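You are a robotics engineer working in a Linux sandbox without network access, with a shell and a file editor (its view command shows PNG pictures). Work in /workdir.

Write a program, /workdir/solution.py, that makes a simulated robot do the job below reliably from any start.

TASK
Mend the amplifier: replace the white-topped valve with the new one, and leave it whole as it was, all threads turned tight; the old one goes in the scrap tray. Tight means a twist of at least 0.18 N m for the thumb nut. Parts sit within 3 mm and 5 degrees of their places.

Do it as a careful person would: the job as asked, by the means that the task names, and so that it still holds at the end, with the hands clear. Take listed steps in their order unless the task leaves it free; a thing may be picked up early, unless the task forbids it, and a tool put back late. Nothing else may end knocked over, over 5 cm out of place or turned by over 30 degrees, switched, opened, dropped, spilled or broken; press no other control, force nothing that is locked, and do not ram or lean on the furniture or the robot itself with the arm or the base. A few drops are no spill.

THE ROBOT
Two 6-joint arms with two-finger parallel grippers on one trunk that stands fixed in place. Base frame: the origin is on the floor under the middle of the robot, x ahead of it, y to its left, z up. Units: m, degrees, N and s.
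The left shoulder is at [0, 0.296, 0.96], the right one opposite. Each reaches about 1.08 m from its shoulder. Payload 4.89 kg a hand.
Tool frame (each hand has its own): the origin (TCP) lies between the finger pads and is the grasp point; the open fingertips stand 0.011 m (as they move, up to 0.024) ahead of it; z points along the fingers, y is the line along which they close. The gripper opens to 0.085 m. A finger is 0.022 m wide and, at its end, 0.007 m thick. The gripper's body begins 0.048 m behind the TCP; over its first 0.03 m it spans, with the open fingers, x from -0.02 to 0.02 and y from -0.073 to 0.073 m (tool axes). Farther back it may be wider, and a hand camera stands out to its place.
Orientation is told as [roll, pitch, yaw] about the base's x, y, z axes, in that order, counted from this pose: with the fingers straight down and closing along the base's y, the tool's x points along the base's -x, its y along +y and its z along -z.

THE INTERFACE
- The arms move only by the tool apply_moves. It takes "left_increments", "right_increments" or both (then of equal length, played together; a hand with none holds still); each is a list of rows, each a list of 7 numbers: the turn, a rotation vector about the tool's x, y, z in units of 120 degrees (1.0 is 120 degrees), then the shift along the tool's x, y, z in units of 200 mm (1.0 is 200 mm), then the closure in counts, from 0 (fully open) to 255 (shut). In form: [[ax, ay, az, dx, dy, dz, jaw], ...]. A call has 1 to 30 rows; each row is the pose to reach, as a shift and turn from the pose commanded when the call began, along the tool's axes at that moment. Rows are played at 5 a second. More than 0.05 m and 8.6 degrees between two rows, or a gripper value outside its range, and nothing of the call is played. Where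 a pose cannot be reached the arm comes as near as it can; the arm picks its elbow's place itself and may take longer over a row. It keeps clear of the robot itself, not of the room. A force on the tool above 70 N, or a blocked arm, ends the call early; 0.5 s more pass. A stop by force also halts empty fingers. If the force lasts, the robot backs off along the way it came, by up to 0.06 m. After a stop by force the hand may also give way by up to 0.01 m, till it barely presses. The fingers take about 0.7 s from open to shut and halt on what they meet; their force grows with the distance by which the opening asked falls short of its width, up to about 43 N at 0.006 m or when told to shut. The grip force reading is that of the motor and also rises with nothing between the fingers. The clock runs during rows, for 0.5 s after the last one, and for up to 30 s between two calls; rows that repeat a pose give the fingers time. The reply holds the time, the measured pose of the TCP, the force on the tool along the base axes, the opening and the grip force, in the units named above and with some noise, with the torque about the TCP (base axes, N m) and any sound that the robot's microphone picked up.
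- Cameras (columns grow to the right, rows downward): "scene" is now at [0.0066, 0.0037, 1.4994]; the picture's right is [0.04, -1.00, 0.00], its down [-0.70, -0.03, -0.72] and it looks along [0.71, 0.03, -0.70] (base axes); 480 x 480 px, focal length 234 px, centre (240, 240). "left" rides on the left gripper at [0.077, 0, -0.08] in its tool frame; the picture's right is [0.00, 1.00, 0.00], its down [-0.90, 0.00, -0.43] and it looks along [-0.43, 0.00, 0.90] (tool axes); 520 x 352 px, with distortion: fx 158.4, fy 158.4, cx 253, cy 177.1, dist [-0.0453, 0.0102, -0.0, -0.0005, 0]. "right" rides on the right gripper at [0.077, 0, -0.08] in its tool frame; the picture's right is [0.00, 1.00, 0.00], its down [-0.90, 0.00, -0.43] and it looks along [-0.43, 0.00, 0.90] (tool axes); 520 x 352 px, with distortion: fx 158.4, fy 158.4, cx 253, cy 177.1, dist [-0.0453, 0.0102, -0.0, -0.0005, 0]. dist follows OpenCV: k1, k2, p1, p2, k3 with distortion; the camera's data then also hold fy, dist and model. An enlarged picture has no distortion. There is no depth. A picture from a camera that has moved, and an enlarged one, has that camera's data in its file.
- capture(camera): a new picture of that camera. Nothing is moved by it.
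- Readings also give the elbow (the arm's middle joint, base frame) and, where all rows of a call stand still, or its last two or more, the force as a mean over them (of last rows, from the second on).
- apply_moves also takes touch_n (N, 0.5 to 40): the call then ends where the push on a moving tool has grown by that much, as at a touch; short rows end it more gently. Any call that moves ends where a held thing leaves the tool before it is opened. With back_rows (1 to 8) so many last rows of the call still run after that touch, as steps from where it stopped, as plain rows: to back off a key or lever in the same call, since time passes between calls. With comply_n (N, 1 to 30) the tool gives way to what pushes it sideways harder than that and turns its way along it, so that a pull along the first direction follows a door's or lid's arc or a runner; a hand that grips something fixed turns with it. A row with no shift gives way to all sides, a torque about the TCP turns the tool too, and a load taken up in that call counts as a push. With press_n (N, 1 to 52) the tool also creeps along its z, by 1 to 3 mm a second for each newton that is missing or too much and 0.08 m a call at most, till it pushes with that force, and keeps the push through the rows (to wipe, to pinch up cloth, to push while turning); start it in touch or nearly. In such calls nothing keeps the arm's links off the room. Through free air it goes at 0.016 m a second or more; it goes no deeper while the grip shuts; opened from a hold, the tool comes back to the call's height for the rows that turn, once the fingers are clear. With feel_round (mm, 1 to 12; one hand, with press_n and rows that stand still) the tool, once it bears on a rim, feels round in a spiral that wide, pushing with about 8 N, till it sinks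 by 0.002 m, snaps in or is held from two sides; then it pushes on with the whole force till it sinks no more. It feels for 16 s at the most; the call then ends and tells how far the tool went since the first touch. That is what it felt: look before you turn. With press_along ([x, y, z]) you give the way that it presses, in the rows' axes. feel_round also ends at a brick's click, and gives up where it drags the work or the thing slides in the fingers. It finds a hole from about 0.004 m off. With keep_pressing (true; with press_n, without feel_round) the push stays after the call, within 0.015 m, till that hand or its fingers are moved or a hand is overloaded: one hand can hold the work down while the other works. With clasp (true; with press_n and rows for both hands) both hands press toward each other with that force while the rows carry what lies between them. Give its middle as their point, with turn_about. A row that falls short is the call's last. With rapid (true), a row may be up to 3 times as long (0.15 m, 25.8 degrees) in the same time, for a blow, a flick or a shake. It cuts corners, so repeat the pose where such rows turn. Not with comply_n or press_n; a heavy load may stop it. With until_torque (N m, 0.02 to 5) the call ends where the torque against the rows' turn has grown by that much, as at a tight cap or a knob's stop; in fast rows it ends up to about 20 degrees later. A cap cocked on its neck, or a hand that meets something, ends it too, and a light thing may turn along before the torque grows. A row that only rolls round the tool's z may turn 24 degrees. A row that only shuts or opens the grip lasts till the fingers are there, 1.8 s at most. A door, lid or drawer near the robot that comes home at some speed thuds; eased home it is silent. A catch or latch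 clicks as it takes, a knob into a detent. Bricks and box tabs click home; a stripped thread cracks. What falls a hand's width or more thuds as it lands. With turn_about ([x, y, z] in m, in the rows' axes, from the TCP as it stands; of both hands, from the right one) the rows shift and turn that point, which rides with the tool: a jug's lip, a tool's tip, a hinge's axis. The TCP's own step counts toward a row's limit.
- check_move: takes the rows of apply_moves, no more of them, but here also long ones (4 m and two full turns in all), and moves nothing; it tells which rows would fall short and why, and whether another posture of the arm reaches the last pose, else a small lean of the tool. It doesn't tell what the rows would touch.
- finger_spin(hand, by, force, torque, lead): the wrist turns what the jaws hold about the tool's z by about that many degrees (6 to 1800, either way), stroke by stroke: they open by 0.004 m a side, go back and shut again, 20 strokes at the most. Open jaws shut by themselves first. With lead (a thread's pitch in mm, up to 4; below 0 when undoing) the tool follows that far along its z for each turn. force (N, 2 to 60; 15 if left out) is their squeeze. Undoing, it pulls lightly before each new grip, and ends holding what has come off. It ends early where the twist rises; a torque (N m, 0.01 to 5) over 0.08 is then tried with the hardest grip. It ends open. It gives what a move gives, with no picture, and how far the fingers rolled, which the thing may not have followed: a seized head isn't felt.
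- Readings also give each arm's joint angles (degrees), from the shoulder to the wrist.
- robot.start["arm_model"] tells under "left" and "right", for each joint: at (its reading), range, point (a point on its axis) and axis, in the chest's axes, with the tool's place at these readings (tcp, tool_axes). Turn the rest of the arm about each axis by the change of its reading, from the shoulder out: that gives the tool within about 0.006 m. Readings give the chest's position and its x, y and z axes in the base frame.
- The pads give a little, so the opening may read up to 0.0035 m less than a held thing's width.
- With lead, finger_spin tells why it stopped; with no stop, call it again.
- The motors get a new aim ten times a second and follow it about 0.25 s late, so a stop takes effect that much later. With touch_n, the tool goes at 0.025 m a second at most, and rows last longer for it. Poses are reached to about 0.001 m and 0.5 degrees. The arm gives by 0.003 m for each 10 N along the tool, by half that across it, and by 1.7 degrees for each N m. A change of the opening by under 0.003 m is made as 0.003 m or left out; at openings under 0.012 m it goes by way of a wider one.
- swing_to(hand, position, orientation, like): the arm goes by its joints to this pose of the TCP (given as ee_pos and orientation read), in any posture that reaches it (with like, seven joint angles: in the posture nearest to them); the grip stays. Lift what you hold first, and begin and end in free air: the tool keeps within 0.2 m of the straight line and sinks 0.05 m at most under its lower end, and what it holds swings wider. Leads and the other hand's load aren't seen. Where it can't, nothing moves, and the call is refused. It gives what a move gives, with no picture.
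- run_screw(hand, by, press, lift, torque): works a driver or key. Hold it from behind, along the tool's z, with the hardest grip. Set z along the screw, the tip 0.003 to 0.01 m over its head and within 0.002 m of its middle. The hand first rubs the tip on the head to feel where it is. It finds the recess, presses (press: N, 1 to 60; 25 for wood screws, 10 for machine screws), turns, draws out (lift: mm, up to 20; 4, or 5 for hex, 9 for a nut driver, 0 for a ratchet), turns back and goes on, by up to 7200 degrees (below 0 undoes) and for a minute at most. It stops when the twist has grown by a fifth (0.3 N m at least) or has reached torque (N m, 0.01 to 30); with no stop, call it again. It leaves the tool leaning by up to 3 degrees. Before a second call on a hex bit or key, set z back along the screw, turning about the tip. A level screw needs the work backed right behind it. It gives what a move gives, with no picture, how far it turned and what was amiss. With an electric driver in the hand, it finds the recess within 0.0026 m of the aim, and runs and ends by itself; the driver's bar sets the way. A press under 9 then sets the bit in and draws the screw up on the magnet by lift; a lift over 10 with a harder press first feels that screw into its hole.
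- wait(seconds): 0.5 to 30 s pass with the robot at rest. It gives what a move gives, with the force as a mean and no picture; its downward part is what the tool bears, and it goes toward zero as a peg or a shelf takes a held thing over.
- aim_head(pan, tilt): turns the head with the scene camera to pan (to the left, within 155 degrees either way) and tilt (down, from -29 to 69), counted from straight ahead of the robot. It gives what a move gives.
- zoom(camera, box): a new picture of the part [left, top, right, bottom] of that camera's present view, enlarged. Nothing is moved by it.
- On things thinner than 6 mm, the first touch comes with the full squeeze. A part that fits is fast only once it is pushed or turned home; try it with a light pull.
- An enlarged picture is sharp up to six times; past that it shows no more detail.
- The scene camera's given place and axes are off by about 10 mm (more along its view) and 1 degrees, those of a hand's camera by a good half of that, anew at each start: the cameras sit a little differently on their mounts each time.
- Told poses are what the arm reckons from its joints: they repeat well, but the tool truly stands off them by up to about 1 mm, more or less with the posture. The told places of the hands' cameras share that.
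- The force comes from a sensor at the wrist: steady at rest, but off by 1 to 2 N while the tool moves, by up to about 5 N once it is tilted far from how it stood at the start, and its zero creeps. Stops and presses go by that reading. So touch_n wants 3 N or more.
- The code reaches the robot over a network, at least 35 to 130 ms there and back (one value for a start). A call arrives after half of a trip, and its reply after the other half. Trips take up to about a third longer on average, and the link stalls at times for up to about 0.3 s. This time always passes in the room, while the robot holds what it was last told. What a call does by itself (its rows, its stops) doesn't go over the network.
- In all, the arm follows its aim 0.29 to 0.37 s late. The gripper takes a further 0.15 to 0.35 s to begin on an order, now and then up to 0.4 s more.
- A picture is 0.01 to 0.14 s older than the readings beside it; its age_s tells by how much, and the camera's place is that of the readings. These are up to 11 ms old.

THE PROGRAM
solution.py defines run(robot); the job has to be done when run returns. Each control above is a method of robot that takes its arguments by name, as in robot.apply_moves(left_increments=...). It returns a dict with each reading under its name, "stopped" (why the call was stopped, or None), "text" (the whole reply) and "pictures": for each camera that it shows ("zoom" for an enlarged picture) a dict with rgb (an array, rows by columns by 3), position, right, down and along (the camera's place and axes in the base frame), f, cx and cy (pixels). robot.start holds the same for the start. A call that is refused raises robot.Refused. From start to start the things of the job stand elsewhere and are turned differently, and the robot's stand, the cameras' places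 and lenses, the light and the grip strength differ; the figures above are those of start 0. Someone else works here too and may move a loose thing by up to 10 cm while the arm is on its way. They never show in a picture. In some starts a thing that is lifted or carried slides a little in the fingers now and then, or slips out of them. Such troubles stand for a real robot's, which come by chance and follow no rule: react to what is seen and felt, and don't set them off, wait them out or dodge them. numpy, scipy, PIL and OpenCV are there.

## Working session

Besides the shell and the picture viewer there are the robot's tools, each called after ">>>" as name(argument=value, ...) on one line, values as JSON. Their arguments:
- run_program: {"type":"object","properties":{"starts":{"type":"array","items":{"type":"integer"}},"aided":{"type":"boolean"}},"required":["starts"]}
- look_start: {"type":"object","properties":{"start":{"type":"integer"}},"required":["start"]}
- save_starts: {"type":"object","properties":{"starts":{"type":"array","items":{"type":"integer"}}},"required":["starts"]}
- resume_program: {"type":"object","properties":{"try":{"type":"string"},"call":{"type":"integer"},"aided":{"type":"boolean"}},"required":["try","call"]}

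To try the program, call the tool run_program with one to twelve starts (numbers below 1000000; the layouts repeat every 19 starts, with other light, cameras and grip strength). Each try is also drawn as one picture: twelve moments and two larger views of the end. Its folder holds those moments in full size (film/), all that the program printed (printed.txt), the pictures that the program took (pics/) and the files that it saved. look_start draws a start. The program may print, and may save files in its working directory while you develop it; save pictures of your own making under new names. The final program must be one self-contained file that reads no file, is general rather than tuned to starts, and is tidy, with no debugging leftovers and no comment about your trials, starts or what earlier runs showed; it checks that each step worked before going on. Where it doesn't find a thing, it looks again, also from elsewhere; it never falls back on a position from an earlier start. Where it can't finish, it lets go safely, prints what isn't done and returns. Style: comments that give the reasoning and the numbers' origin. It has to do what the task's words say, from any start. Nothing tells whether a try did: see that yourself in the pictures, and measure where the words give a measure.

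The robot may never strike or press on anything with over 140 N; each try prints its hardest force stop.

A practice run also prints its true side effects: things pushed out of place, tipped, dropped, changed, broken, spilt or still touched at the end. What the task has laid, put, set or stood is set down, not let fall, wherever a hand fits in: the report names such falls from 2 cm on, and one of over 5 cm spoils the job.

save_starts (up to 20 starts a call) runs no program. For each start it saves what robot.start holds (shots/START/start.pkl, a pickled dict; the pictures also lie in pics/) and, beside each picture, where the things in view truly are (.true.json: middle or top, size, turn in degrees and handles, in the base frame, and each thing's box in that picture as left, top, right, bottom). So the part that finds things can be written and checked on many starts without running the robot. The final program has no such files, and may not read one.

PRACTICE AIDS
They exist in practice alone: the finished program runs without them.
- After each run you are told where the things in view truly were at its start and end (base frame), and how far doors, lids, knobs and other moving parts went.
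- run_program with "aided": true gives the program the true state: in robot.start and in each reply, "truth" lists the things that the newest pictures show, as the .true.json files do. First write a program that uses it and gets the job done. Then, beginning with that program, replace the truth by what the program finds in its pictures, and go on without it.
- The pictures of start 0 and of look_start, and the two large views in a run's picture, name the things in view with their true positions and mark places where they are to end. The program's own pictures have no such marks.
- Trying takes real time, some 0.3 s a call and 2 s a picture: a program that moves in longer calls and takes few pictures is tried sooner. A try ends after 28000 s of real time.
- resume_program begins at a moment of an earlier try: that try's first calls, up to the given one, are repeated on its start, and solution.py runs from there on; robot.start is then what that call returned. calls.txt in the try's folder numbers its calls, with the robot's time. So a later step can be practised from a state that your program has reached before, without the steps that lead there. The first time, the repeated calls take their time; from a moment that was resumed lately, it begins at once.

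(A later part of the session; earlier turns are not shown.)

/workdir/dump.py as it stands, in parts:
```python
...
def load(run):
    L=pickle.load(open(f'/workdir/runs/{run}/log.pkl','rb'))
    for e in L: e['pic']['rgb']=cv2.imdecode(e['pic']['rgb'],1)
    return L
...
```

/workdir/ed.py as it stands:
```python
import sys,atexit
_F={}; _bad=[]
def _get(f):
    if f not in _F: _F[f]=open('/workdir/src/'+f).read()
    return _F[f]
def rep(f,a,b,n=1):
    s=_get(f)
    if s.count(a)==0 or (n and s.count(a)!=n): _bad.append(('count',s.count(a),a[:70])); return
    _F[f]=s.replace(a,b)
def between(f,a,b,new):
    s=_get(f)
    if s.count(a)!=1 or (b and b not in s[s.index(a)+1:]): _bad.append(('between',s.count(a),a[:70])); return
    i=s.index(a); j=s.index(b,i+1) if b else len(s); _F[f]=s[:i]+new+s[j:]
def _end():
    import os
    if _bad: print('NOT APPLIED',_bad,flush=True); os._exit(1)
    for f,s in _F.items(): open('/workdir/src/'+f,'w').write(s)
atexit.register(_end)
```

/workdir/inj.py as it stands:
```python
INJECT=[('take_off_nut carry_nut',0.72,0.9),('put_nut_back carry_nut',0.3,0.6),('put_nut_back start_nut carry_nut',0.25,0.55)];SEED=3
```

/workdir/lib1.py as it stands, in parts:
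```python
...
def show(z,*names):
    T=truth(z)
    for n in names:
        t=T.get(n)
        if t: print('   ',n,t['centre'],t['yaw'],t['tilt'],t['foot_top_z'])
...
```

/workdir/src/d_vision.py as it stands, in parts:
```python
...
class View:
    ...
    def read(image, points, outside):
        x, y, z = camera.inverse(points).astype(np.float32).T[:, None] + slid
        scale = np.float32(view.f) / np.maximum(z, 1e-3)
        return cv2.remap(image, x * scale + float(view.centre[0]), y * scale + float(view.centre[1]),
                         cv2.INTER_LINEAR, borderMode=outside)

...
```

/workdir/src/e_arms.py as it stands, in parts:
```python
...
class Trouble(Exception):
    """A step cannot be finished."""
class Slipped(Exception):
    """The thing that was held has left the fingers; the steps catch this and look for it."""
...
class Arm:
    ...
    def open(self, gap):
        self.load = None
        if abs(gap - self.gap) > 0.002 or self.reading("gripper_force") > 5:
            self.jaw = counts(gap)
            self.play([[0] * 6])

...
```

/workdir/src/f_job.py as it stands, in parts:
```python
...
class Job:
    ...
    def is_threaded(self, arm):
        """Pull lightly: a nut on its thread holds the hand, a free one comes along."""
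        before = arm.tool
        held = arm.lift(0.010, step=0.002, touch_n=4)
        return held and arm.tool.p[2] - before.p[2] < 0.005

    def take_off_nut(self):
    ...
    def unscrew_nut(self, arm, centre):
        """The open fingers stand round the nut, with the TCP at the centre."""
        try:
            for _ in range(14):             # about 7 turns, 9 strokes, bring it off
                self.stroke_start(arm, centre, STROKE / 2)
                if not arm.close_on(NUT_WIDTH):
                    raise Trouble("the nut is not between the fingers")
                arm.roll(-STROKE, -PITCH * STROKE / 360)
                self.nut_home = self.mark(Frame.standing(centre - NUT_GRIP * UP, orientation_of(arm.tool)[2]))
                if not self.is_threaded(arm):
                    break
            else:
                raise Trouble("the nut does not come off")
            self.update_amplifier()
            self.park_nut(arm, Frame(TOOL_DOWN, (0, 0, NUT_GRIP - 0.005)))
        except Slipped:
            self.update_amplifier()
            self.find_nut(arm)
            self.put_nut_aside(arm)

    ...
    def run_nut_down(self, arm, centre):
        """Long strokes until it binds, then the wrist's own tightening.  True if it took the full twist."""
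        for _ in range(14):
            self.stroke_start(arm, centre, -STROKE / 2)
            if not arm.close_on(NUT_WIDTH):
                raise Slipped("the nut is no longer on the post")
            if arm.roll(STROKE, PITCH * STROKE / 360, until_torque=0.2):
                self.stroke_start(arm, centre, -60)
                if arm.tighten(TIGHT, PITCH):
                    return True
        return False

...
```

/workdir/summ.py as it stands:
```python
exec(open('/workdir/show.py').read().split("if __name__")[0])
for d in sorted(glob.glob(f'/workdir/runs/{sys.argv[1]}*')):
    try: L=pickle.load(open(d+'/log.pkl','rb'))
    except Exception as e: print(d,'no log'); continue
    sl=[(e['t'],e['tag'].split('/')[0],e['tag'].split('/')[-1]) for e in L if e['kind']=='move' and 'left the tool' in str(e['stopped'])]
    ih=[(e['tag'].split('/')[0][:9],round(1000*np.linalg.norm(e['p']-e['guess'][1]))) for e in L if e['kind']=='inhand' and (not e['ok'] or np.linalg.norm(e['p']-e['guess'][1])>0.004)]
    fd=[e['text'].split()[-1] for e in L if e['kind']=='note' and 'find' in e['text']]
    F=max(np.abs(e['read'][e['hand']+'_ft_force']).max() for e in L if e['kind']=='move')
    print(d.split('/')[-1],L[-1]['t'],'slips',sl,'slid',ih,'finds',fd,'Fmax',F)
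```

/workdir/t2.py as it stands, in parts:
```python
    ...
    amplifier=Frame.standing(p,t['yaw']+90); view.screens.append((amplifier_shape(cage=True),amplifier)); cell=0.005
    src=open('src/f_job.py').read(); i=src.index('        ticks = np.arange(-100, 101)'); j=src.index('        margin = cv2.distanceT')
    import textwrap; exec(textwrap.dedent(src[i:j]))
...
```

```bash
cd /workdir && cat src/e_arms.py
```

```text
# ---------------------------------------------------------------- the robot

class Trouble(Exception):
    """A step cannot be finished."""


class Slipped(Exception):
    """The thing that was held has left the fingers; the steps catch this and look for it."""


def tool_axes(orientation):
    return Rotation.from_euler("xyz", orientation, degrees=True).as_matrix() @ TOOL_DOWN


def orientation_of(tool):
    return Rotation.from_matrix(tool.R @ TOOL_DOWN).as_euler("xyz", degrees=True)


def hand_at(point, yaw, lean=0, ahead=0):
    """The tool pose that has the point so far ahead of the TCP.  With a lean the
    fingers point down and towards the heading yaw."""
    axes = tool_axes([0, -lean, yaw])
    return Frame(axes, point - ahead * axes[:, 2])


def drawn_back(tool, distance):
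    return tool.moved(-distance * tool.R[:, 2])


def at_height(tool, z):
    return tool.moved(UP * (z - tool.p[2]))


def counts(gap):
    """The closure that gives an opening: 85.3 mm at 0, and 0.336 mm less for each count."""
    return float(np.clip((0.0853 - gap) / 0.000336, 0, 255))


class Rig:
    """The robot's controls with its latest readings, and the head camera."""

    def __init__(self, robot):
        self.robot, self.readings = robot, robot.start
        self.head_picture, self.head_mount = robot.start["pictures"]["scene"], np.zeros(6)
        self.left, self.right = Arm(self, "left"), Arm(self, "right")

    def call(self, name, **arguments):
        try:
            reply = getattr(self.robot, name)(**arguments)
        except self.robot.Refused as refusal:
            raise Trouble(f"{name} was refused: {refusal}") from refusal
        if "left_ee_pos" in reply:
            self.readings = reply
        return reply

    def zoom(self, camera, whole, point, radius):
        """An enlarged picture of a ball round the point; whole tells the camera's present view."""
        local = np.array([whole["right"], whole["down"], whole["along"]]) @ (point - whole["position"])
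        size, depth = np.array(whole["rgb"].shape[1::-1]), max(local[2], 0.03)
        centre = np.array([whole["cx"], whole["cy"]]) + whole["f"] * local[:2] / depth
        half = size / 2 * np.clip(2 * whole["f"] * radius / depth / size[1], 1 / 6, 1)    # sharp up to 6 times
        centre = np.clip(centre, half, size - half)
        box = [int(round(x)) for x in (*(centre - half), *(centre + half))]
        return self.call("zoom", camera=camera, box=box)["pictures"]["zoom"]

    def look(self, point, radius):
        return View(self.zoom("scene", self.head_picture, point, radius), self.head_mount)

    def face(self, point):
        way = point - self.head_picture["position"]
        if way @ self.head_picture["along"] < 0.998 * np.linalg.norm(way):      # more than 4 degrees off
            tilt = np.degrees(np.arctan2(-way[2], np.hypot(*way[:2])))
            self.call("aim_head", pan=float(bearing(way)), tilt=float(np.clip(tilt, 0, 65)))
            self.head_picture = self.call("capture", camera="scene")["pictures"]["scene"]


class Arm:
    """One arm with its gripper and camera.  Moves are checked on the arm's own model
    first, because a pose out of reach is not refused but silently missed."""

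    MOVING = [0, 1, 3, 4, 5, 6]             # the third of the seven joint readings is a dummy

    def __init__(self, rig, side):
        self.rig, self.side = rig, side
        start, model = rig.readings, rig.readings["arm_model"][side]
        chest = Frame(np.array(start["chest axes"]).T, start["chest position"])
        self.first_joints, self.first_tool = np.radians(model["at"])[self.MOVING], self.tool
        self.limits = np.radians(np.array(model["range"])[self.MOVING] + [3, -3])
        self.limits[2, 0] = np.radians(22)  # a straighter elbow hardly moves the tool any more
        self.pivots = chest(np.array(model["point"])[self.MOVING])
        self.axes = np.array(model["axis"])[self.MOVING] @ chest.R.T
        self.axes /= np.linalg.norm(self.axes, axis=1, keepdims=True)
        self.picture, self.mount, self.calibrated = start["pictures"][side], np.zeros(6), False
        self.jaw, self.opening = 0.0, self.gap
        self.load = None                    # the width of what is held

    def reading(self, name):
        return np.array(self.rig.readings[f"{self.side}_{name}"], float)

    @property
    def tool(self):
        return Frame(tool_axes(self.reading("orientation")), self.reading("ee_pos"))

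    @property
    def joints(self):
        return np.radians(self.reading("joint angles"))[self.MOVING]

    @property
    def gap(self):
        return float(self.reading("finger_gap"))

    def look(self, point, radius, screens=()):
        moved = self.tool @ self.first_tool.inverse
        whole = dict(self.picture, position=moved(self.picture["position"]),
                     **{axis: moved.R @ self.picture[axis] for axis in ("right", "down", "along")})
        screens = [(gripper_shape(self.gap), self.tool), *screens]
        return View(self.rig.zoom(self.side, whole, point, radius), self.mount, screens)

    def solve(self, tool, joints, spare=0):
        """Joint angles for a tool pose, near the given ones and so many degrees off the limits; or None."""
        low, high = (self.limits + np.radians([spare, -spare])).T
        for _ in range(25):
            R, t, pivots, axes = np.eye(3), np.zeros(3), [], []
            for pivot, axis, angle in zip(self.pivots, self.axes, joints - self.first_joints):
                pivots.append(R @ pivot + t)
                axes.append(R @ axis)
                step = turn(axis * angle)
                R, t = R @ step, t + R @ (pivot - step @ pivot)
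            p = R @ self.first_tool.p + t
            error = np.r_[tool.p - p, 0.3 * turn_of(tool.R @ (R @ self.first_tool.R).T)]
            if np.abs(error).max() < 5e-4:
                return joints
            jacobian = np.c_[np.cross(axes, p - np.array(pivots)), 0.3 * np.array(axes)].T
            change = np.linalg.solve(jacobian.T @ jacobian + 1e-4 * np.eye(6), jacobian.T @ error)
            joints = np.clip(joints + change / max(1, np.abs(change).max() / 0.4), low, high)
        return None

    def plan(self, targets, step=0.04, angle=8, spare=0):
        """Tool poses, a row apart, in straight lines through the targets; None if out of reach.
        The yaw goes the long way round where the short one would overwind the wrist."""
        poses, joints = [self.tool], self.joints
        for target in targets:
            a = np.r_[poses[-1].p, orientation_of(poses[-1])]
            way = np.r_[target.p, orientation_of(target)] - a
            for way[5] in sorted(wrap(way[5]) + np.array([0, 360, -360]), key=abs):
                n = int(max(1, np.ceil(np.linalg.norm(way[:3]) / step), np.ceil(np.abs(way[3:]).sum() / angle)))
                leg = [Frame(tool_axes(c[3:]), c[:3]) for c in a + way * np.arange(1, n + 1)[:, None] / n]
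                reached = joints
                for pose in leg:
                    reached = None if reached is None else self.solve(pose, reached, spare)
                if reached is not None:
                    break
            else:
                return None
            poses, joints = poses + leg, reached
        return poses[1:]

    def reaches(self, *targets):
        """A quick check in long steps; 2 degrees are spared for the poses between them."""
        return self.plan(targets, 0.15, 25, spare=2) is not None

    def play(self, rows, **options):
        """Rows of (turn in degrees, shift in m) in tool axes.  True if the call was stopped."""
        rows = [[*(np.array(row[:3]) / 120).tolist(), *(np.array(row[3:]) / 0.2).tolist(), self.jaw] for row in rows]
        reply = self.rig.call("apply_moves", **{self.side + "_increments": rows}, **options)
        if self.load and (not self.holds(self.load) or "left the tool" in str(reply["stopped"])):
            self.load = None
            raise Slipped(f"the {self.side} hand lost what it held")
        return bool(reply["stopped"])

    def go(self, *targets, step=0.04, **options):
        """Move through the targets.  True if a touch (touch_n) ended the move.  Rows count from the
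        commanded pose, which a load may have parted from the true one: a miss is made up once."""
        for targets in (targets, targets[-1:]):
            poses = self.plan(targets, step)
            if poses is None:
                raise Trouble(f"the {self.side} arm does not reach {np.round(targets[-1].p, 2)}")
            while poses:
                back, rows = self.tool.inverse, []
                while poses and len(rows) < 30 and (not rows or np.linalg.norm(rows[-1][:3]) < 168):
                    pose = back @ poses.pop(0)
                    rows.append([*np.degrees(turn_of(pose.R)), *pose.p])
                if self.play(rows, **options):
                    if "touch_n" in options:
                        return True
                    raise Trouble(f"the {self.side} arm was stopped: {self.rig.readings['stopped']}")
            miss = np.linalg.norm(self.tool.p - targets[-1].p)
            if miss < 0.004:
                return False
            if abs(self.reading("ft_force")).max() > 10:
                break
        raise Trouble(f"the {self.side} arm fell short of {np.round(targets[-1].p, 2)}")

    def settle(self, target):
        """Poses are met to about 1 mm.  A small move takes out most of that; it asks
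        for only 60 % of the miss, because the joints' play adds the rest."""
        miss = target.p - self.tool.p
        if np.linalg.norm(miss) > 0.0006:
            self.go(Frame(target.R, self.tool.p + 0.6 * miss), step=0.01)

    def lift(self, height, step=0.01, **options):
        return self.go(self.tool.moved(UP * height), step=step, **options)

    def feel_down(self, depth):
        """Lower until something bears the hand or its load.  False if nothing did."""
        return self.lift(-depth, step=0.002, touch_n=3.5)

    def press_down(self, force, rows=10):
        """Push for so many rows, then take the push off again: the arm gives 0.3 mm for each newton.
        True if something was heard to snap in."""
        down = self.tool.R.T @ -UP
        self.play([[0] * 6] * rows, press_n=force, press_along=down.tolist())
        snapped = "snap" in str(self.rig.readings.get("heard"))
        self.play([[0, 0, 0, *(-0.0003 * force * down)]])
        return snapped

    def open(self, gap):
        self.load = None
        if abs(gap - self.gap) > 0.002 or self.reading("gripper_force") > 5:
            self.jaw = counts(gap)
            self.play([[0] * 6])

    def close_on(self, width):
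        """Ask for 9 mm less than the width, which gives the full grip force.  True if it is held."""
        self.opening = self.gap
        self.open(width - 0.009)
        self.load = width if self.holds(width) else None
        return bool(self.load)

    def release(self):
        """Open as far as the fingers were when they closed: that much room is known to be there."""
        self.open(self.opening)

    def holds(self, width):
        return -0.0045 < self.gap - width < 0.003    # the pads give by up to 3.5 mm

    def roll(self, angle, advance=0, step=23.5, **options):
        """Turn about the tool's z (positive does a thread up) while advancing along it."""
        n = int(np.ceil(abs(angle) / step + 1e-6))
        return self.play([[0, 0, angle * k / n, 0, 0, advance * k / n] for k in range(1, n + 1)], **options)

    def tighten(self, torque, pitch):
        """Let the wrist turn what is between the open fingers.  True if it met the torque."""
        reply = self.rig.call("finger_spin", hand=self.side, by=240, torque=torque, lead=pitch / MM)
        self.jaw = counts(self.gap)
        return "torque asked" in str(reply["stopped"])

    def wind(self, wrist):
        """Roll until the last joint stands at this angle, counted like roll."""
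        sense = np.sign(self.axes[5] @ self.first_tool.R[:, 2])
        self.roll(wrist - sense * np.degrees(self.joints[5]))
```

```bash
cd /workdir && cat > t28.py <<'E'
exec(open('/workdir/show.py').read().split("if __name__")[0])
import collections,os
C=collections.Counter(); rises=[]
for d in sorted(glob.glob('/workdir/runs/04[5-9]*')+glob.glob('/workdir/runs/05*')):
    if not os.path.exists(d+'/log.pkl'): continue
    L=[e for e in pickle.load(open(d+'/log.pkl','rb')) if e['kind']=='move']; R=[]
    for a,e in zip(L,L[1:]):
        if e['tag'].endswith('start_nut/is_threaded'):
            h=e['hand']; R.append((round(1000*(e['read'][h+'_ee_pos'][2]-a['read'][h+'_ee_pos'][2]),1),bool(e['stopped'])))
    C[len(R)]+=1; rises.append((d[-3:],[f"{r}{'S' if s else ''}" for r,s in R]))
print(C); print(*[f"{a}:{','.join(b)}" for a,b in rises])
E
python3 t28.py; python3 show.py 053_start164 move | tail -30 | cut -c1-220
```

```text
Counter({1: 72, 0: 23})
t50: t51:0.0S t52: t59:0.0S t60: t61: t62:0.0S t64: t53: t54:0.0S t69: t78: t79: t80: t81: t83: t53: t69: t78:0.0S t79:0.0S t80: t81:0.0S t83:0.0S 107:0.0S 108:0.0S 109:0.0S 110:0.0S 111:0.0S 112:0.0S 113:0.0S 114:0.1S 115:0.0S 116:0.0S 117:0.1S 118: 119:0.0S 120:0.0S 121:0.0S 122: 123:0.0S 124:0.0S 125:0.0S 126:0.0S 127:0.0S 128:0.0S 137:0.0S 156:0.0S 120:0.0S 122:0.0S 129:0.0S 130:0.0S 131:0.1S 132:0.0S 133: 134:0.1S 135:0.0S 136:0.0S 138:0.0S 139:0.0S 133: 140:0.0S 141:0.0S 142:0.0S 143:0.0S 144:0.0S 145:0.0S 146: 147:0.1S 148:0.0S 149:0.0S 150:0.0S 133:0.0S 146:0.0S 151:0.0S 152:0.0S 153:0.0S 154:0.0S 155:0.0S 157:0.1S 158:0.0S 159:0.0S 160:0.0S 161:0.0S 162:0.0S 163:0.0S 164: 165: 166:0.0S 167:0.0S 168:0.0S 169:0.1S 170: 173:0.0S 174:0.0S 175:0.0S
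66 89.3 unscrew_nut/stroke_start r n1 [429.5 -126.3 1017.0] [-0.3 0.0 -132.8] F[-0.2 0.3 -0.2] Tz0.01 g37.1/0   
67 90.9 unscrew_nut r n1 [428.6 -125.6 1017.1] [-0.5 -0.1 -132.8] F[-3.5 2.1 0.5] Tz0.01 g24.0/20   
68 94.4 unscrew_nut r n14 [428.4 -125.0 1018.1] [0.1 0.0 177.4] F[-2.9 4.4 -0.5] Tz-0.03 g24.0/21   
69 95.6 unscrew_nut/is_threaded r n6 [428.4 -125.0 1018.1] [0.2 -0.1 177.7] F[-4.0 1.8 0.2] Tz-0.02 g24.0/21 {'touch_n': 4} STOP 
70 97.5 unscrew_nut/stroke_start r n1 [428.4 -125.0 1018.1] [0.2 -0.1 177.8] F[-0.1 0.0 -0.4] Tz-0.01 g37.1/0   
71 101.1 unscrew_nut/stroke_start r n14 [429.1 -126.0 1018.1] [-0.2 -0.3 -133.4] F[0.4 0.3 0.0] Tz-0.01 g37.1/0   
72 102.1 unscrew_nut/stroke_start r n1 [429.8 -126.4 1017.3] [0.1 0.4 -133.3] F[0.0 0.8 -0.2] Tz0.0 g37.1/0   
73 103.6 unscrew_nut r n1 [428.4 -125.3 1017.3] [-0.1 0.4 -133.3] F[-3.6 3.2 0.4] Tz0.01 g24.0/21   
74 107.2 unscrew_nut r n14 [428.5 -125.1 1018.2] [-0.1 0.0 176.7] F[-1.2 4.4 0.2] Tz-0.02 g24.0/21   
75 108.4 unscrew_nut/is_threaded r n6 [428.5 -125.0 1018.2] [-0.1 0.0 176.8] F[0.1 0.7 -0.1] Tz-0.01 g24.0/21 {'touch_n': 4} STOP 
76 109.7 unscrew_nut/stroke_start r n1 [429.0 -126.4 1018.2] [-0.1 0.0 176.8] F[-0.1 0.6 -0.5] Tz0.0 g37.1/0   
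77 113.3 unscrew_nut/stroke_start r n14 [429.3 -125.9 1018.4] [0.3 0.1 -133.3] F[-0.2 0.2 -0.2] Tz0.0 g37.1/0   
78 114.2 unscrew_nut/stroke_start r n1 [429.7 -125.8 1017.4] [-0.2 -0.1 -133.1] F[-0.3 0.0 -0.6] Tz0.0 g37.1/0   
79 115.8 unscrew_nut r n1 [428.8 -125.2 1017.4] [-0.3 -0.1 -133.1] F[-2.7 2.0 0.2] Tz-0.03 g25.0/23   
80 119.3 unscrew_nut r n14 [428.5 -125.0 1018.3] [-0.1 -0.3 177.2] F[-2.8 1.3 0.1] Tz-0.04 g24.0/20   
81 120.5 unscrew_nut/is_threaded r n6 [428.5 -125.0 1018.3] [0.1 -0.4 177.4] F[-3.8 1.3 -0.2] Tz-0.03 g24.0/21 {'touch_n': 4} STOP 
82 121.8 unscrew_nut/stroke_start r n1 [429.8 -125.4 1018.5] [-0.1 0.0 176.7] F[0.2 0.0 0.0] Tz-0.01 g37.1/0   
83 125.4 unscrew_nut/stroke_start r n14 [429.5 -125.8 1018.5] [-0.1 0.2 -133.1] F[0.1 0.2 -0.1] Tz0.01 g37.1/0   
84 126.3 unscrew_nut/stroke_start r n1 [429.4 -126.0 1017.3] [0.0 0.2 -132.9] F[0.2 0.5 -0.1] Tz0.01 g37.1/0   
85 127.6 unscrew_nut r n1 [428.6 -125.3 1017.5] [-0.1 0.2 -132.9] F[-2.5 2.1 0.4] Tz-0.01 g25.0/23   
86 131.4 unscrew_nut r n14 [428.7 -125.5 1018.5] [0.0 -0.2 177.6] F[-2.8 1.1 0.5] Tz0.0 g24.0/21   
87 133.0 unscrew_nut/is_threaded r n6 [429.8 -125.5 1023.4] [0.0 -0.1 177.7] F[-1.0 -0.2 3.4] Tz0.0 g24.0/21 {'touch_n': 4} STOP 
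88 134.7 unscrew_nut/stroke_start r n1 [430.0 -125.5 1023.5] [0.0 -0.1 177.6] F[0.0 0.0 0.0] Tz0.01 g37.1/0   
89 138.4 unscrew_nut/stroke_start r n14 [429.6 -125.9 1021.6] [-0.1 -0.1 -133.6] F[-0.3 0.2 -0.3] Tz-0.01 g37.1/0   ['heard: thud, thud']
90 139.3 unscrew_nut/stroke_start r n1 [429.8 -125.7 1018.4] [-0.1 -0.1 -133.5] F[-0.4 0.2 -0.1] Tz0.02 g37.1/0   
91 140.8 unscrew_nut r n1 [429.7 -125.7 1018.4] [-0.1 -0.1 -133.5] F[-0.1 0.1 -0.2] Tz0.01 g17.3/0   
93 142.4 let_go l n4 [399.6 379.8 1270.0] [0.1 -0.1 0.0] F[0.2 -0.3 -1.1] Tz-0.01 g85.1/0   
94 143.5 rest/travel l n2 [400.4 380.1 1220.3] [0.0 0.0 0.0] F[0.2 -0.2 -0.6] Tz0.01 g85.1/0   
95 145.1 let_go r n4 [429.7 -125.6 1069.0] [-0.1 0.0 -133.5] F[0.1 0.1 0.0] Tz-0.03 g17.3/0   
96 149.3 rest/travel r n17 [400.4 -500.3 1220.6] [-0.2 -0.3 0.2] F[0.0 0.3 -0.1] Tz0.0 g17.3/0   
```

```bash
cd /workdir && cat > p1.py <<'E'
from ed import *
rep('f_job.py','''        """Pull lightly: a nut on its thread holds the hand, a free one comes along."""
''','''        """Pull lightly: a nut on its thread holds the hand, a free one comes along.  A free one may
        catch on the post's tip on its way, so a stop counts only within the arm's give of 1.2 mm."""
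''')
rep('f_job.py','before.p[2] < 0.005\n','before.p[2] < 0.002\n')
rep('f_job.py','raise Trouble("the nut is not between the fingers")','raise Slipped("the nut is no longer on the post")')
E
python3 p1.py && cat t20.py && cat dev.py | head -120
```

```text
exec(open('/workdir/show.py').read().split("if __name__")[0])
import os
for d in sorted(glob.glob('/workdir/runs/0*')):
    if not os.path.exists(d+'/log.pkl'): continue
    try: L=pickle.load(open(d+'/log.pkl','rb'))
    except Exception: continue
    if not L or 'kind' not in L[0]: continue
    pr=open(d+'/printed.txt').read() if os.path.exists(d+'/printed.txt') else ''
    for i,e in enumerate(L):
        if e['kind']=='move' and 'left the tool' in str(e['stopped']) and 'nut' in e['tag'].split('/',1)[-1] and 'cage' not in e['tag'].split('/')[-1]:
            h=e['hand']; p=np.array(e['read'][h+'_ee_pos'])
            prev=[x for x in L[:i] if x['kind']=='move'][-1]; p0=np.array(prev['read'][h+'_ee_pos'])
            res=[]
            for x in L[i:]:
                if x['kind']=='locate' and x.get('radius')=='res' and 'find_nut' in x['tag']: res.append(x)
                elif res and x['kind']=='move' and 'find_nut' not in x['tag']: break
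            f=res[-1] if res else None
            import re
            row=re.search(r'row (\d+)',str(e['extra']))
            print(d.split('/')[-1],'INJ' if 'INJ' in pr else '   ',e['tag'].split('/')[0][:8],row and row.group(1),'from',fmt(p0*1000,0),'stop',fmt(p*1000,0),'found',(fmt(f['p']*1000,0),round(f['score'],2),round(Frame(f['R'],f['p']).tilt),'dist',round(1000*np.linalg.norm((f['p']-p)[:2]))) if f else None,'GAVEUP' if 'GAVE' in pr else '')
# ======== development wrapper
import pickle as _pk, traceback as _tb, time as _time
_LOG=[]; _T={}; _last={}
def _fmt(a,n=1): return '['+' '.join(f'{x:.{n}f}' for x in np.ravel(a))+']'
def _stack(): return '/'.join(f.name for f in _tb.extract_stack()[:-2] if f.name in vars(Job) and f.name not in('steps',))
def _note(*a):
    _LOG.append(dict(kind='note',text=' '.join(map(str,a)),t=_last.get('time_s')))
class _Proxy:
    def __init__(s,robot): s._r=robot; s.start=dict(robot.start); s.Refused=robot.Refused; s._take(robot.start)
    def _inject(s,k):
        # test aid: open the fingers once on the way, to practise the recoveries
        h='left' if 'left_increments' in k else 'right'; rows=k[h+'_increments']
        if '_plan' not in vars(s):
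            rng=np.random.default_rng(int(1e4*abs(sum(s.start['left_ee_pos'])+sum(s.start['right_ee_pos'])))+SEED); s._plan=[[w,rng.uniform(a,b)] for w,a,b in INJECT]
        for p in s._plan:
            if all(w in _stack() for w in p[0].split()) and len(rows)>=8 and _last[h+'_gripper_force']>10 and 'touch_n' not in k and 'press_n' not in k:
                s._plan.remove(p); n=int(p[1]*len(rows)); rows=[list(x) for x in rows[:n+4]]; j=rows[0][6]
                rows+=[list(rows[-1]) for _ in range(n+9-len(rows))]
                for x in rows[n:n+4]: x[6]=max(j-55,0)
                print('INJ',p[0][:8],n,'/',len(k[h+'_increments'])); return dict(k,**{h+'_increments':rows[:30]})
        return k
    def _take(s,r):
        for t in r.get('truth',[]): _T[t['name']]=t
        if 'left_ee_pos' in r: _last.update({k:v for k,v in r.items() if k not in('pictures','truth','text','arm_model')})
    def __getattr__(s,name):
        def f(**k):
            if name=='apply_moves': k=s._inject(k)
            r=getattr(s._r,name)(**k); s._take(r); _N[0]+=1
            if name in('zoom','capture'):
                pic=dict(list(r['pictures'].values())[0]); pic['rgb']=cv2.imencode('.jpg',pic['rgb'],[cv2.IMWRITE_JPEG_QUALITY,97,cv2.IMWRITE_JPEG_SAMPLING_FACTOR,cv2.IMWRITE_JPEG_SAMPLING_FACTOR_444])[1]
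                _LOG.append(dict(kind='pic',tag=_stack(),cam=k['camera'],pic=pic,read=dict(_last),truth={a:b for a,b in _T.items() if isinstance(a,str)},t=_last.get('time_s')))
            else:
                h='left' if ('left_increments' in k or k.get('hand')=='left') else 'right'
                extra=[l[:160] for l in r['text'].split('\n') if not l.startswith(('time_s','left','right','chest','head'))]
                rows=k.get(h+'_increments')
                _LOG.append(dict(kind='move',name=name,tag=_stack(),hand=h,opts={a:b for a,b in k.items() if 'incr' not in a},rows=rows and (len(rows),rows[-1]),read=dict(_last),extra=extra,stopped=r['stopped'],t=_last.get('time_s')))
                if any(('heard' in l and l not in('heard: pop','heard: snap')) or 'left the tool' in l or 'blocked' in l or '70 N' in l for l in extra): print(_last['time_s'],_stack()[-50:],[l[:75] for l in extra])
            return r
        return f
def _wrapfit():
    global locate, fit, resolve
    _res=resolve
    def res(views,shape,guesses,radius,*a,**k):
        m=_res(views,shape,guesses,radius,*a,**k)
        if views: rec('locate',views[-1],shape,m.pose,m.quality,guess=(guesses[0].R,guesses[0].p),radius='res',swing=0)
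        return m
    resolve=res
    _loc,_fit,_inh=locate,fit,Job.in_hand
    def rec(kind,view,shape,pose,score,**k):
        _LOG.append(dict(kind=kind,tag=_stack(),f=view.f,c=view.centre,mount=view.mount.copy(),R=pose.R,p=pose.p,score=score,shape=dict(vars(shape)),screens=[(dict(vars(a)),b.R,b.p) for a,b in view.screens[1:]],t=_last.get('time_s'),**k))
    def loc(view,shape,guess,radius,swing,*a,**k):
        m=_loc(view,shape,guess,radius,swing,*a,**k); rec('locate',view,shape,m.pose,m.score,guess=(guess.R,guess.p),radius=radius,swing=swing); return m
    def inh(self,arm,shape,expected,view,*a,**k):
        r=_inh(self,arm,shape,expected,view,*a,**k); pose=arm.tool@(r or expected)
        rec('inhand',view,shape,pose,judge(view,shape,pose),ok=r is not None,guess=((arm.tool@expected).R,(arm.tool@expected).p)); return r
    locate=loc; Job.in_hand=inh
_N=[0]; _STATES={}; _JOB=[]
import io as _io
def _save(why):
    class P(_pk.Pickler):
        def persistent_id(s,o):
            if isinstance(o,_Proxy): return 'robot'
            if isinstance(o,type) and globals().get(o.__name__) is o: return o.__name__
    if _JOB:
        b=_io.BytesIO(); job=_JOB[0]; r=job.rig.readings; job.rig.readings={k:v for k,v in r.items() if k!='pictures'}
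        P(b).dump(job); job.rig.readings=r; _STATES[_N[0]]=b.getvalue(); _note('STATE',_N[0],why)
def _load(robot,path,n):
    class U(_pk.Unpickler):
        def persistent_load(s,k): return robot if k=='robot' else globals()[k]
    job=U(_io.BytesIO(_pk.load(open(path+'/state.pkl','rb'))[n])).load(); _N[0]=n; _JOB[:]=[job]
    _last.update({k:v for k,v in job.rig.readings.items() if k not in('pictures','truth','text','arm_model')}); return job
def _hook():
    init=Job.__init__
    def new(self,robot): init(self,robot); _JOB[:]=[self]
    Job.__init__=new
    lg=Job.let_go
    def letgo(self,arm):
        import sys
        e=sys.exc_info()[1]
        if arm.side=='left': print('GAVE UP',repr(e),[f'{f.name}:{f.lineno}' for f in _tb.extract_tb(e.__traceback__)][-5:]); _save('giveup')
        return lg(self,arm)
    Job.let_go=letgo
    def saving(name):
        f=getattr(Job,name)
        def g(self,*a,**k):
            for step,thing in globals().get('SHIFT',[]):
                if step==name and (step,thing) not in _T:
                    _T[step,thing]=dict(); rng=np.random.default_rng(int(1e4*abs(self.on_amplifier().p.sum()))+len(thing)); sh,po=self.places[thing]
                    d=heading(rng.uniform(0,360))*rng.uniform(.05,.09); self.places[thing]=Place(sh,po.moved(d,UP*rng.uniform(-.2,.2))); print('SHIFT',thing,_fmt(d*1000,0)); _T[step,thing]=dict(name='x')
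            _save(name); return f(self,*a,**k)
        setattr(Job,name,g)
    for name in('take_off_cage','scrap_old_valve','fit_new_valve','put_cage_back','put_nut_back','find_nut','find_cage','find_valve'):
        if hasattr(Job,name): saving(name)
_run=run
def run(robot):
    _wrapfit(); _hook()
    try: _run(_Proxy(robot))
    except Exception as e: print('CRASH',repr(e),[f'{f.name}:{f.lineno}' for f in _tb.extract_tb(e.__traceback__)][-5:])
    finally: _pk.dump(_LOG,open('log.pkl','wb')); _pk.dump(_STATES,open('state.pkl','wb'))
    print('time',_last.get('time_s'))
```

```bash
cd /workdir && python3 t20.py 2>&1 | tail -50 | cut -c1-200; python3 summ.py 053 | cut -c1-260
```

```text
016_start0     take_off 2 from [732 -168 1029] stop [732 -168 1042] found None 
016_start1     take_off 21 from [611 -172 1040] stop [693 -480 1040] found None 
026_start2     take_off 12 from [617 -145 1028] stop [675 -243 1034] found ('[664 -244 901]', 0.78, 0, 'dist', 11) 
028_start2     park_nut 27 from [745 -368 883] stop [741 -378 919] found None 
044_start57     take_off 30 from [731 -170 1028] stop [663 -394 1010] found ('[705 -512 864]', 0.72, 178, 'dist', 125) 
044_start57     take_off 5 from [705 -518 878] stop [705 -518 980] found ('[703 -512 864]', 0.73, 179, 'dist', 6) 
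047_start69 INJ take_off 16 from [430 -124 1029] stop [432 -207 1035] found ('[434 -190 993]', 0.86, 1, 'dist', 17) GAVEUP
048_start107     take_off 8 from [428 -125 1029] stop [428 -155 1034] found ('[427 -141 993]', 0.86, 1, 'dist', 14) 
048_start112     put_nut_ 9 from [633 -438 877] stop [639 -422 1035] found ('[631 -440 851]', 0.83, 1, 'dist', 19) 
049_start120     put_nut_ 7 from [669 -414 877] stop [668 -413 1030] found ('[628 -422 864]', 0.73, 179, 'dist', 41) 
049_start120     put_nut_ 4 from [661 -434 919] stop [665 -436 920] found ('[664 -436 850]', 0.84, 1, 'dist', 1) 
050_start132     put_nut_ 5 from [426 -411 877] stop [427 -411 974] found ('[421 -410 850]', 0.83, 1, 'dist', 6) 
050_start132     put_nut_ 5 from [422 -410 877] stop [421 -410 979] found ('[424 -405 849]', 0.83, 1, 'dist', 6) 
050_start133     put_nut_ 10 from [664 -394 876] stop [687 -365 1035] found ('[749 142 876]', 0.6, 27, 'dist', 511) GAVEUP
050_start136     put_nut_ 5 from [625 -286 878] stop [625 -286 968] found ('[630 -287 849]', 0.84, 1, 'dist', 5) 
051_start133     take_off 5 from [750 -366 993] stop [749 -453 934] found ('[709 -413 863]', 0.73, 179, 'dist', 56) GAVEUP
051_start141     put_nut_ 14 from [660 -253 876] stop [722 -256 961] found ('[752 -292 850]', 0.84, 1, 'dist', 47) 
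051_start149     put_nut_ 10 from [664 -254 877] stop [762 -281 935] found ('[746 -301 851]', 0.82, 1, 'dist', 25) 
053_start166 INJ put_nut_ 9 from [616 -412 878] stop [711 -411 920] found ('[684 -416 851]', 0.72, 1, 'dist', 28) 
053_start167 INJ take_off 21 from [688 -177 1018] stop [661 -374 911] found ('[706 -405 849]', 0.81, 1, 'dist', 54) 
053_start167 INJ put_nut_ 5 from [663 -369 878] stop [664 -370 921] found ('[654 -386 861]', 0.79, 90, 'dist', 19) 
053_start167 INJ put_nut_ 5 from [658 -371 875] stop [690 -393 911] found ('[629 -392 863]', 0.72, 179, 'dist', 61) 
053_start167 INJ put_nut_ 8 from [658 -372 876] stop [734 -423 911] found ('[689 -394 850]', 0.8, 0, 'dist', 53) 
053_start169 INJ put_nut_ 18 from [677 -331 931] stop [632 -436 902] found ('[631 -436 850]', 0.83, 1, 'dist', 1) 
053_start162 596.4 slips [] slid [] finds ['find_nut', 'find_nut', 'find_nut', 'find_nut', 'find_nut'] Fmax 23.7
053_start163 663.2 slips [(322.3, 'put_cage_back', 'carry_cage')] slid [] finds ['find_nut', 'find_cage', 'find_nut', 'find_nut'] Fmax 24.1
053_start164 149.3 slips [] slid [] finds [] Fmax 5.0
053_start165 406.4 slips [] slid [] finds ['find_nut'] Fmax 3.9
053_start166 864.0 slips [(688.3, 'put_nut_back', 'carry_nut')] slid [('put_nut_b', 4)] finds ['find_nut', 'find_cage', 'find_nut', 'find_nut', 'find_nut', 'find_nut', 'find_nut', 'find_nut'] Fmax 22.7
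053_start167 888.7 slips [(176.5, 'take_off_nut', 'carry_nut'), (339.3, 'put_cage_back', 'carry_cage'), (531.2, 'put_nut_back', 'carry'), (614.4, 'put_nut_back', 'carry_nut'), (743.1, 'put_nut_back', 'carry_nut')] slid [] finds ['find_nut', 'find_nut', 'find_c
053_start168 581.5 slips [(224.9, 'take_off_cage', 'carry_cage')] slid [] finds ['find_nut', 'find_nut', 'find_cage', 'find_nut', 'find_nut'] Fmax 24.7
053_start169 744.7 slips [(551.0, 'put_nut_back', 'carry')] slid [('fit_new_v', 8), ('put_cage_', 7)] finds ['find_nut', 'find_nut', 'find_nut', 'find_nut', 'find_nut', 'find_nut'] Fmax 23.4
053_start170 718.9 slips [] slid [] finds ['find_nut', 'find_cage', 'find_nut', 'find_nut'] Fmax 24.8
053_start173 662.9 slips [] slid [] finds ['find_nut', 'find_nut', 'find_nut', 'find_nut', 'find_nut'] Fmax 23.1
053_start174 597.6 slips [] slid [] finds ['find_nut', 'find_nut', 'find_nut', 'find_nut'] Fmax 23.6
053_start175 693.5 slips [] slid [] finds ['find_nut', 'find_nut', 'find_nut'] Fmax 25.3
```

```bash
cd /workdir && for s in 165 170; do echo == $s; cat runs/053_start$s/printed.txt | cut -c1-260; python3 show.py 053_start$s move | grep -n "carry_nut" | cut -c1-200; done; ls runs/053_start165
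```

```text
== 165
INJ take_off 23 / 30
138.8 take_off_nut/unscrew_nut/park_nut/carry_nut ['heard: thud, thud, thud']
GAVE UP Trouble('the nut is not to be seen') ['run:1917', 'take_off_nut:1384', 'unscrew_nut:1403', 'g:2018', 'find_nut:1503']
Stopped, because the nut is not to be seen. Not done: take off the thumb nut; take off the cage; put the white-topped valve in the tray; fit the new valve; put the cage back; put the nut back and tighten it.
time 406.4
56:88 138.8 unscrew_nut/park_nut/carry_nut r n30 [538.5 -392.6 1021.5] [0.1 0.1 -3.0] F[-0.3 0.4 -0.1] Tz0.0 g16.8/0   ['heard: thud, thud, thud']
== 170
INJ take_off 23 / 30
139.5 take_off_nut/unscrew_nut/park_nut/carry_nut ['heard: thud']
INJ put_nut_ 13 / 24
350.6 put_nut_back/start_nut/carry_nut/carry ['heard: thud, thud, thud']
GAVE UP Trouble('the nut is not to be seen') ['put_nut_back:1512', 'pick:1136', 'watch:1071', 'g:2018', 'find_nut:1503']
Stopped, because the nut is not to be seen. Not done: put the nut back and tighten it.
time 718.9
57:89 139.5 unscrew_nut/park_nut/carry_nut r n30 [517.9 -374.7 1007.2] [0.3 0.0 15.0] F[-0.2 1.0 0.5] Tz-0.01 g16.8/0   ['heard: thud']
138:251 350.6 start_nut/carry_nut/carry r n22 [493.5 -262.5 1035.3] [-0.2 -0.1 127.7] F[0.0 0.3 0.9] Tz-0.02 g17.2/0   ['heard: thud, thud, thud']
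calls.txt
film
film.png
log.pkl
pics
printed.txt
solution.py
state.pkl
```

```bash
cd /workdir && echo "INJECT=[];SEED=1" > inj.py && python3 build.py && awk 'length>120' solution.py | wc -l && grep -nE "print\(|open\(['\"]|pickle|truth|TODO|debug|trial|earlier" solution.py | head; cat src/a_base.py src/c_things.py
```

```text
1925 lines
unused [] []
0
1922:            print(f"Stopped, because {trouble}. Not done: {'; '.join(name for name, _ in steps[k:])}.")
1924:    print("The amplifier is mended.")
"""Mend the amplifier: thumb nut off, cage off, white-topped valve into the scrap tray,
new valve into its socket, cage back on, nut back on and turned tight.

Things are found by laying a measured model of their edges and colours on the pictures.  The
head camera gives rough places.  The hand cameras, each first calibrated on the amplifier, give
exact ones, and heights are felt.  One hand works from above on the nut and the cage; the left
one takes the valves from the front.  Whatever is to be gripped is looked at again just before,
whatever is to be fitted is measured in the fingers, and a nut or cage that has been moved or
has slipped out is looked for and taken up again.

Lengths are in metres and angles in degrees, unless a comment says otherwise.
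"""
from collections import namedtuple
from contextlib import suppress
from copy import copy
from itertools import product

import cv2
import numpy as np
from scipy.spatial.distance import cdist
from scipy.spatial.transform import Rotation

MM = 0.001
UP = np.array([0.0, 0.0, 1.0])
SURE = 0.4                                  # match score: between chance (0.3) and a true pose (0.5 or more)
FITS = 0.55                                 # share of edges that fit: between chance (0.45) and true (0.7 or more)
TOOL_DOWN = np.diag([-1.0, 1.0, -1.0])      # tool axes at orientation [0, 0, 0]


# ---------------------------------------------------------------- geometry

def turn(vector):
    """Rotation matrix of a rotation vector (radians)."""
    return cv2.Rodrigues(np.asarray(vector, float))[0]


def turn_of(matrix):
    """Rotation vector (radians) of a rotation matrix."""
    return Rotation.from_matrix(matrix).as_rotvec()


def heading(yaw):
    return np.array([np.cos(np.radians(yaw)), np.sin(np.radians(yaw)), 0.0])


def bearing(vector):
    return np.degrees(np.arctan2(vector[1], vector[0]))


def wrap(angle, period=360):
    return (angle + period / 2) % period - period / 2


def span(a, b):
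    """Distance between two points as seen from above."""
    return float(np.hypot(a[0] - b[0], a[1] - b[1]))


class Frame:
    """A rigid pose: axes R (as columns) and origin p."""

    def __init__(self, R, p):
        self.R, self.p = np.array(R, float), np.array(p, float)

    @staticmethod
    def standing(p, yaw):
        return Frame(turn(UP * np.radians(yaw)), p)

    def __call__(self, points):
        return np.asarray(points) @ self.R.T + self.p

    def __matmul__(self, other):
        return Frame(self.R @ other.R, self(other.p))

    @property
    def inverse(self):
        return Frame(self.R.T, -self.R.T @ self.p)

    @property
    def yaw(self):
        return bearing(self.R[:, 0])

    @property
    def tilt(self):
        return np.degrees(np.arccos(np.clip(self.R[2, 2], -1, 1)))

    def moved(self, shift=(0, 0, 0), rotation=(0, 0, 0)):
        """Shifted and turned about its own origin, both told in base axes."""
        return Frame(turn(rotation) @ self.R, self.p + shift)


def upper_face(pose):
    """The direction, in its own frame, of a box's uppermost face."""
    return np.sign(pose.R[2]) * (np.arange(3) == np.abs(pose.R[2]).argmax())


def tipped(angle, point):
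    """The pose that tips a thing forward (degrees, about y) and brings its point to the origin."""
    return Frame(turn((0, np.radians(angle), 0)), (0, 0, 0)) @ Frame(np.eye(3), -point)


# ---------------------------------------------------------------- the things
# Sizes were measured on calibrated pictures.  Every shape has its origin in the middle of
# its foot, x away from the person who faces it and z up.  Colours are as a lamp lights them.

WOOD, CREAM, GREY, BLACK = (205, 160, 100), (205, 195, 160), (62, 62, 60), (35, 33, 30)
PANEL, RED, BRASS, KNURL = (90, 38, 22), (140, 32, 30), (225, 180, 60), (150, 100, 15)
YELLOW, WHITE = (190, 150, 20), (190, 180, 165)
FACING_FRONT = ((0, 1, 0), (0, 0, 1))       # the plane of a ring on a front wall

CHASSIS_TOP, POST_TOP = 0.055, 0.152        # over the bench
CAGE_WIDTH, CAGE_LENGTH, CAGE_HEIGHT = 0.056, 0.156, 0.086
BAR_PITCH, BAR_WIDTH, BARS_MIDDLE = 0.01433, 0.003, 0.036      # the grids in its long walls
NUT_WIDTH, NUT_HEIGHT, KNURL_HEIGHT = 0.026, 0.014, 0.010
KNURL_MIDDLE = np.array([0, 0, 0.009])     # over the foot of the nut's collar
GLASS_WIDTH, VALVE_HEIGHT, PIN_LENGTH = 0.030, 0.092, 0.014
SOCKET_Y = 0.043                            # the sockets lie this far left and right of the post
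HOLDER_TOP, TRAY_FLOOR = 0.022, 0.004


def nut_shape(ground=None):
    """A knurled disc on a narrower collar."""
    shape = Shape(2, grain=4, period=0).rod(0, 0, 13, 4, 14).rod(0, 0, 7, 0, 4)
    for z, radius in ((14, 13), (14, 3.2), (4, 13), (4, 7), (0, 7), (0, 3.2)):
        shape.ring((0, 0, z), radius)
    shape.paint_round(BRASS, 0, 0, 8, [14]).paint_round(KNURL, 0, 0, 13, [7, 11])
    return shape.paint_round(ground, 0, 0, 22, [0], 20) if ground else shape


def cage_shape(ground=None):
    shape = Shape(4, grain=8, period=180).block(-28, 28, -78, 78, 0, 86, edges=False).outline(-28, 28, -78, 78, 86, 4)
    for y in (-57, -43, -29, 29, 43, 57):   # the slots in the top
        shape.edge((-14, y - 4, 86), (14, y - 4, 86)).edge((-14, y + 4, 86), (14, y + 4, 86))
        shape.ring((14, y, 86), 4, -60, 60).ring((-14, y, 86), 4, 120, 240)
    for side in (-1, 1):
        shape.edge((28 * side, -76, 0), (28 * side, 76, 0)).edge((-26, 78 * side, 0), (26, 78 * side, 0))
        shape.edge((28 * side, -78, 2), (28 * side, -78, 84)).edge((28 * side, 78, 2), (28 * side, 78, 84))
        shape.paint(GREY, [23 * side], np.linspace(-70, 70, 8), [86]).paint(GREY, [0], [18 * side, 70 * side], [86])
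        shape.paint(BLACK, [28 * side], np.linspace(-70, 70, 8), [4, 74])
        shape.paint(BLACK, [-15, 15], [78 * side], [15, 45, 75])
        if ground:
            shape.paint(ground, [42 * side, 85 * side], np.linspace(-80, 80, 7), [0])
            shape.paint(ground, [-25, 0, 25], [92 * side, 110 * side], [0])
    return shape


def fallen_cage_shape(grids=False):
    """The grids tell its top from its rim when it lies on its side, but are too fine for a coarse search."""
    shape = cage_shape().plain()
    shape.period, shape.sure = 360, 0.3     # many of its edges are dark on dark
    for x in (-28, 28) * grids:
        shape.edge((x, -76, 10), (x, 76, 10)).edge((x, -76, 62), (x, 76, 62))
        for y in (np.arange(10) - 4.5) * BAR_PITCH / MM:
            shape.edge((x, y - 1.5, 10), (x, y - 1.5, 62)).edge((x, y + 1.5, 10), (x, y + 1.5, 62))
    return shape


def valve_base():
    """Base, key dot and the lower mica disc; heights count from the pins' tips."""
    shape = Shape(2, grain=4).rod(0, 0, 16, 14.5, 36).ring((0, 0, 14.5), 16).ring((0, 0, 36), 16)
    shape.ring((-16.3, 0, 26), 3, axes=FACING_FRONT).paint(YELLOW, [-16.2], [-1, 1], [25, 27])
    shape.paint_round(BLACK, 0, 0, 16, [18, 33], 16)
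    return shape.rod(0, 0, 13, 36, 88, edges=False).ring((0, 0, 41), 13.2)


def valve_shape(cap=BLACK):
    shape = valve_base().rod(0, 0, 15, 74, 82).paint_round(cap, 0, 0, 15, [79], 16)
    for y in (-6, 6):                       # the two fat pins are in front, under the dot
        shape.rod(-5.5, y, 2, 3, 14).ring((-5.5, y, 2), 1.9, 200, 340, FACING_FRONT)
    return shape.paint_round(BLACK, 0, 0, 13, [50, 60])


def holder_shape():
    shape = Shape(4, grain=4).block(-30, 30, -30, 30, 0, 22)
    return shape.paint_round(WOOD, 0, 0, 25, [22], 20).paint_round(WOOD, 0, 0, 50, [0], 12)


def tray_shape():
    shape = Shape(5, grain=10, period=180).outline(-67.5, 67.5, -50, 50, 30, 6).outline(-66, 66, -49, 49, 1, 8)
    shape.block(-66, 66, -49, 49, 0, 4, edges=False).paint(RED, np.linspace(-50, 50, 6), [-33, -11, 11, 33], [4])
    for side in (-1, 1):
        shape.block(*sorted((64.5 * side, 67.5 * side)), -50, 50, 0, 30, edges=False)
        shape.block(-67.5, 67.5, *sorted((47 * side, 50 * side)), 0, 30, edges=False)
        shape.paint(RED, np.linspace(-55, 55, 6), [47 * side, 50 * side], [18])
        shape.paint(RED, [64.5 * side], [-30, 0, 30], [18])
        shape.paint(WOOD, np.linspace(-60, 60, 7), [66 * side], [0]).paint(WOOD, [84 * side], [-40, -13, 13, 40], [0])
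    return shape


def chassis_shape():
    """The amplifier without valves, cage and nut; its origin lies under the post."""
    shape = Shape(5, grain=10).block(-40, 95, -124, 124, 8, 55, edges=False)
    shape.outline(-39.6, 94.4, -123.8, 123.8, 53.5, 6)
    shape.edge((-40.3, -116, 50.5), (-40.3, 116, 50.5)).edge((-40.3, -116, 12), (-40.3, 116, 12))
    shape.block(62.5, 84, 40, 110, 55, 104.5).block(62.5, 84, -110, -59, 55, 94.5)      # transformers
    shape.rod(73.5, -5, 13, 55, 99.5).ring((73.5, -5, 99.5), 13)                        # capacitor
    shape.rod(0, 0, 4, 55, 140).rod(0, 0, 3, 140, 152, edges=False)                     # post
    for y in (-20, 35):
        shape.block(-54, -40, y - 10, y + 10, 18, 38, edges=False)                      # knobs
    sockets = Shape(2.5)
    for y in (-43, 43):
        sockets.ring((0, y, 55.2), 18.5).ring((-21.2, y, 55), 2.4)
        for side in (-1, 1):
            sockets.ring((-5.5, y + 6 * side, 55.2), 2.7).ring((6, y + 5.6 * side, 55.2), 2.2)
    shape.paint(CREAM, [-25, 0, 25, 48], [-112, -95, 95, 112], [55]).paint(CREAM, [-34], np.linspace(-70, 70, 6), [55])
    shape.paint(PANEL, [-40], [-110, -60, -45, 5, 60, 75, 110], [20, 33]).paint(GREY, [73], [55, 75, 95], [104.5])
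    shape.paint(WOOD, [-75], np.linspace(-110, 110, 8), [0]).paint(WOOD, [-30, 10, 50], [-145, 145], [0])
    return shape.add(sockets)


def amplifier_shape(valves=(-1, 1), cage=False, nut=False):
    shape = chassis_shape()
    for side in valves:
        shape.add(valve_base(), (0, side * SOCKET_Y / MM, (CHASSIS_TOP - PIN_LENGTH) / MM))
    if cage:
        shape.add(cage_shape(), (0, 0, CHASSIS_TOP / MM))
    if nut:
        shape.add(nut_shape(), (0, 0, (CHASSIS_TOP + CAGE_HEIGHT) / MM))
    return shape


def spare_shape():
    """The new valve as it stands in its holder."""
    return holder_shape().add(valve_shape(), (0, 0, (HOLDER_TOP - PIN_LENGTH) / MM))
```

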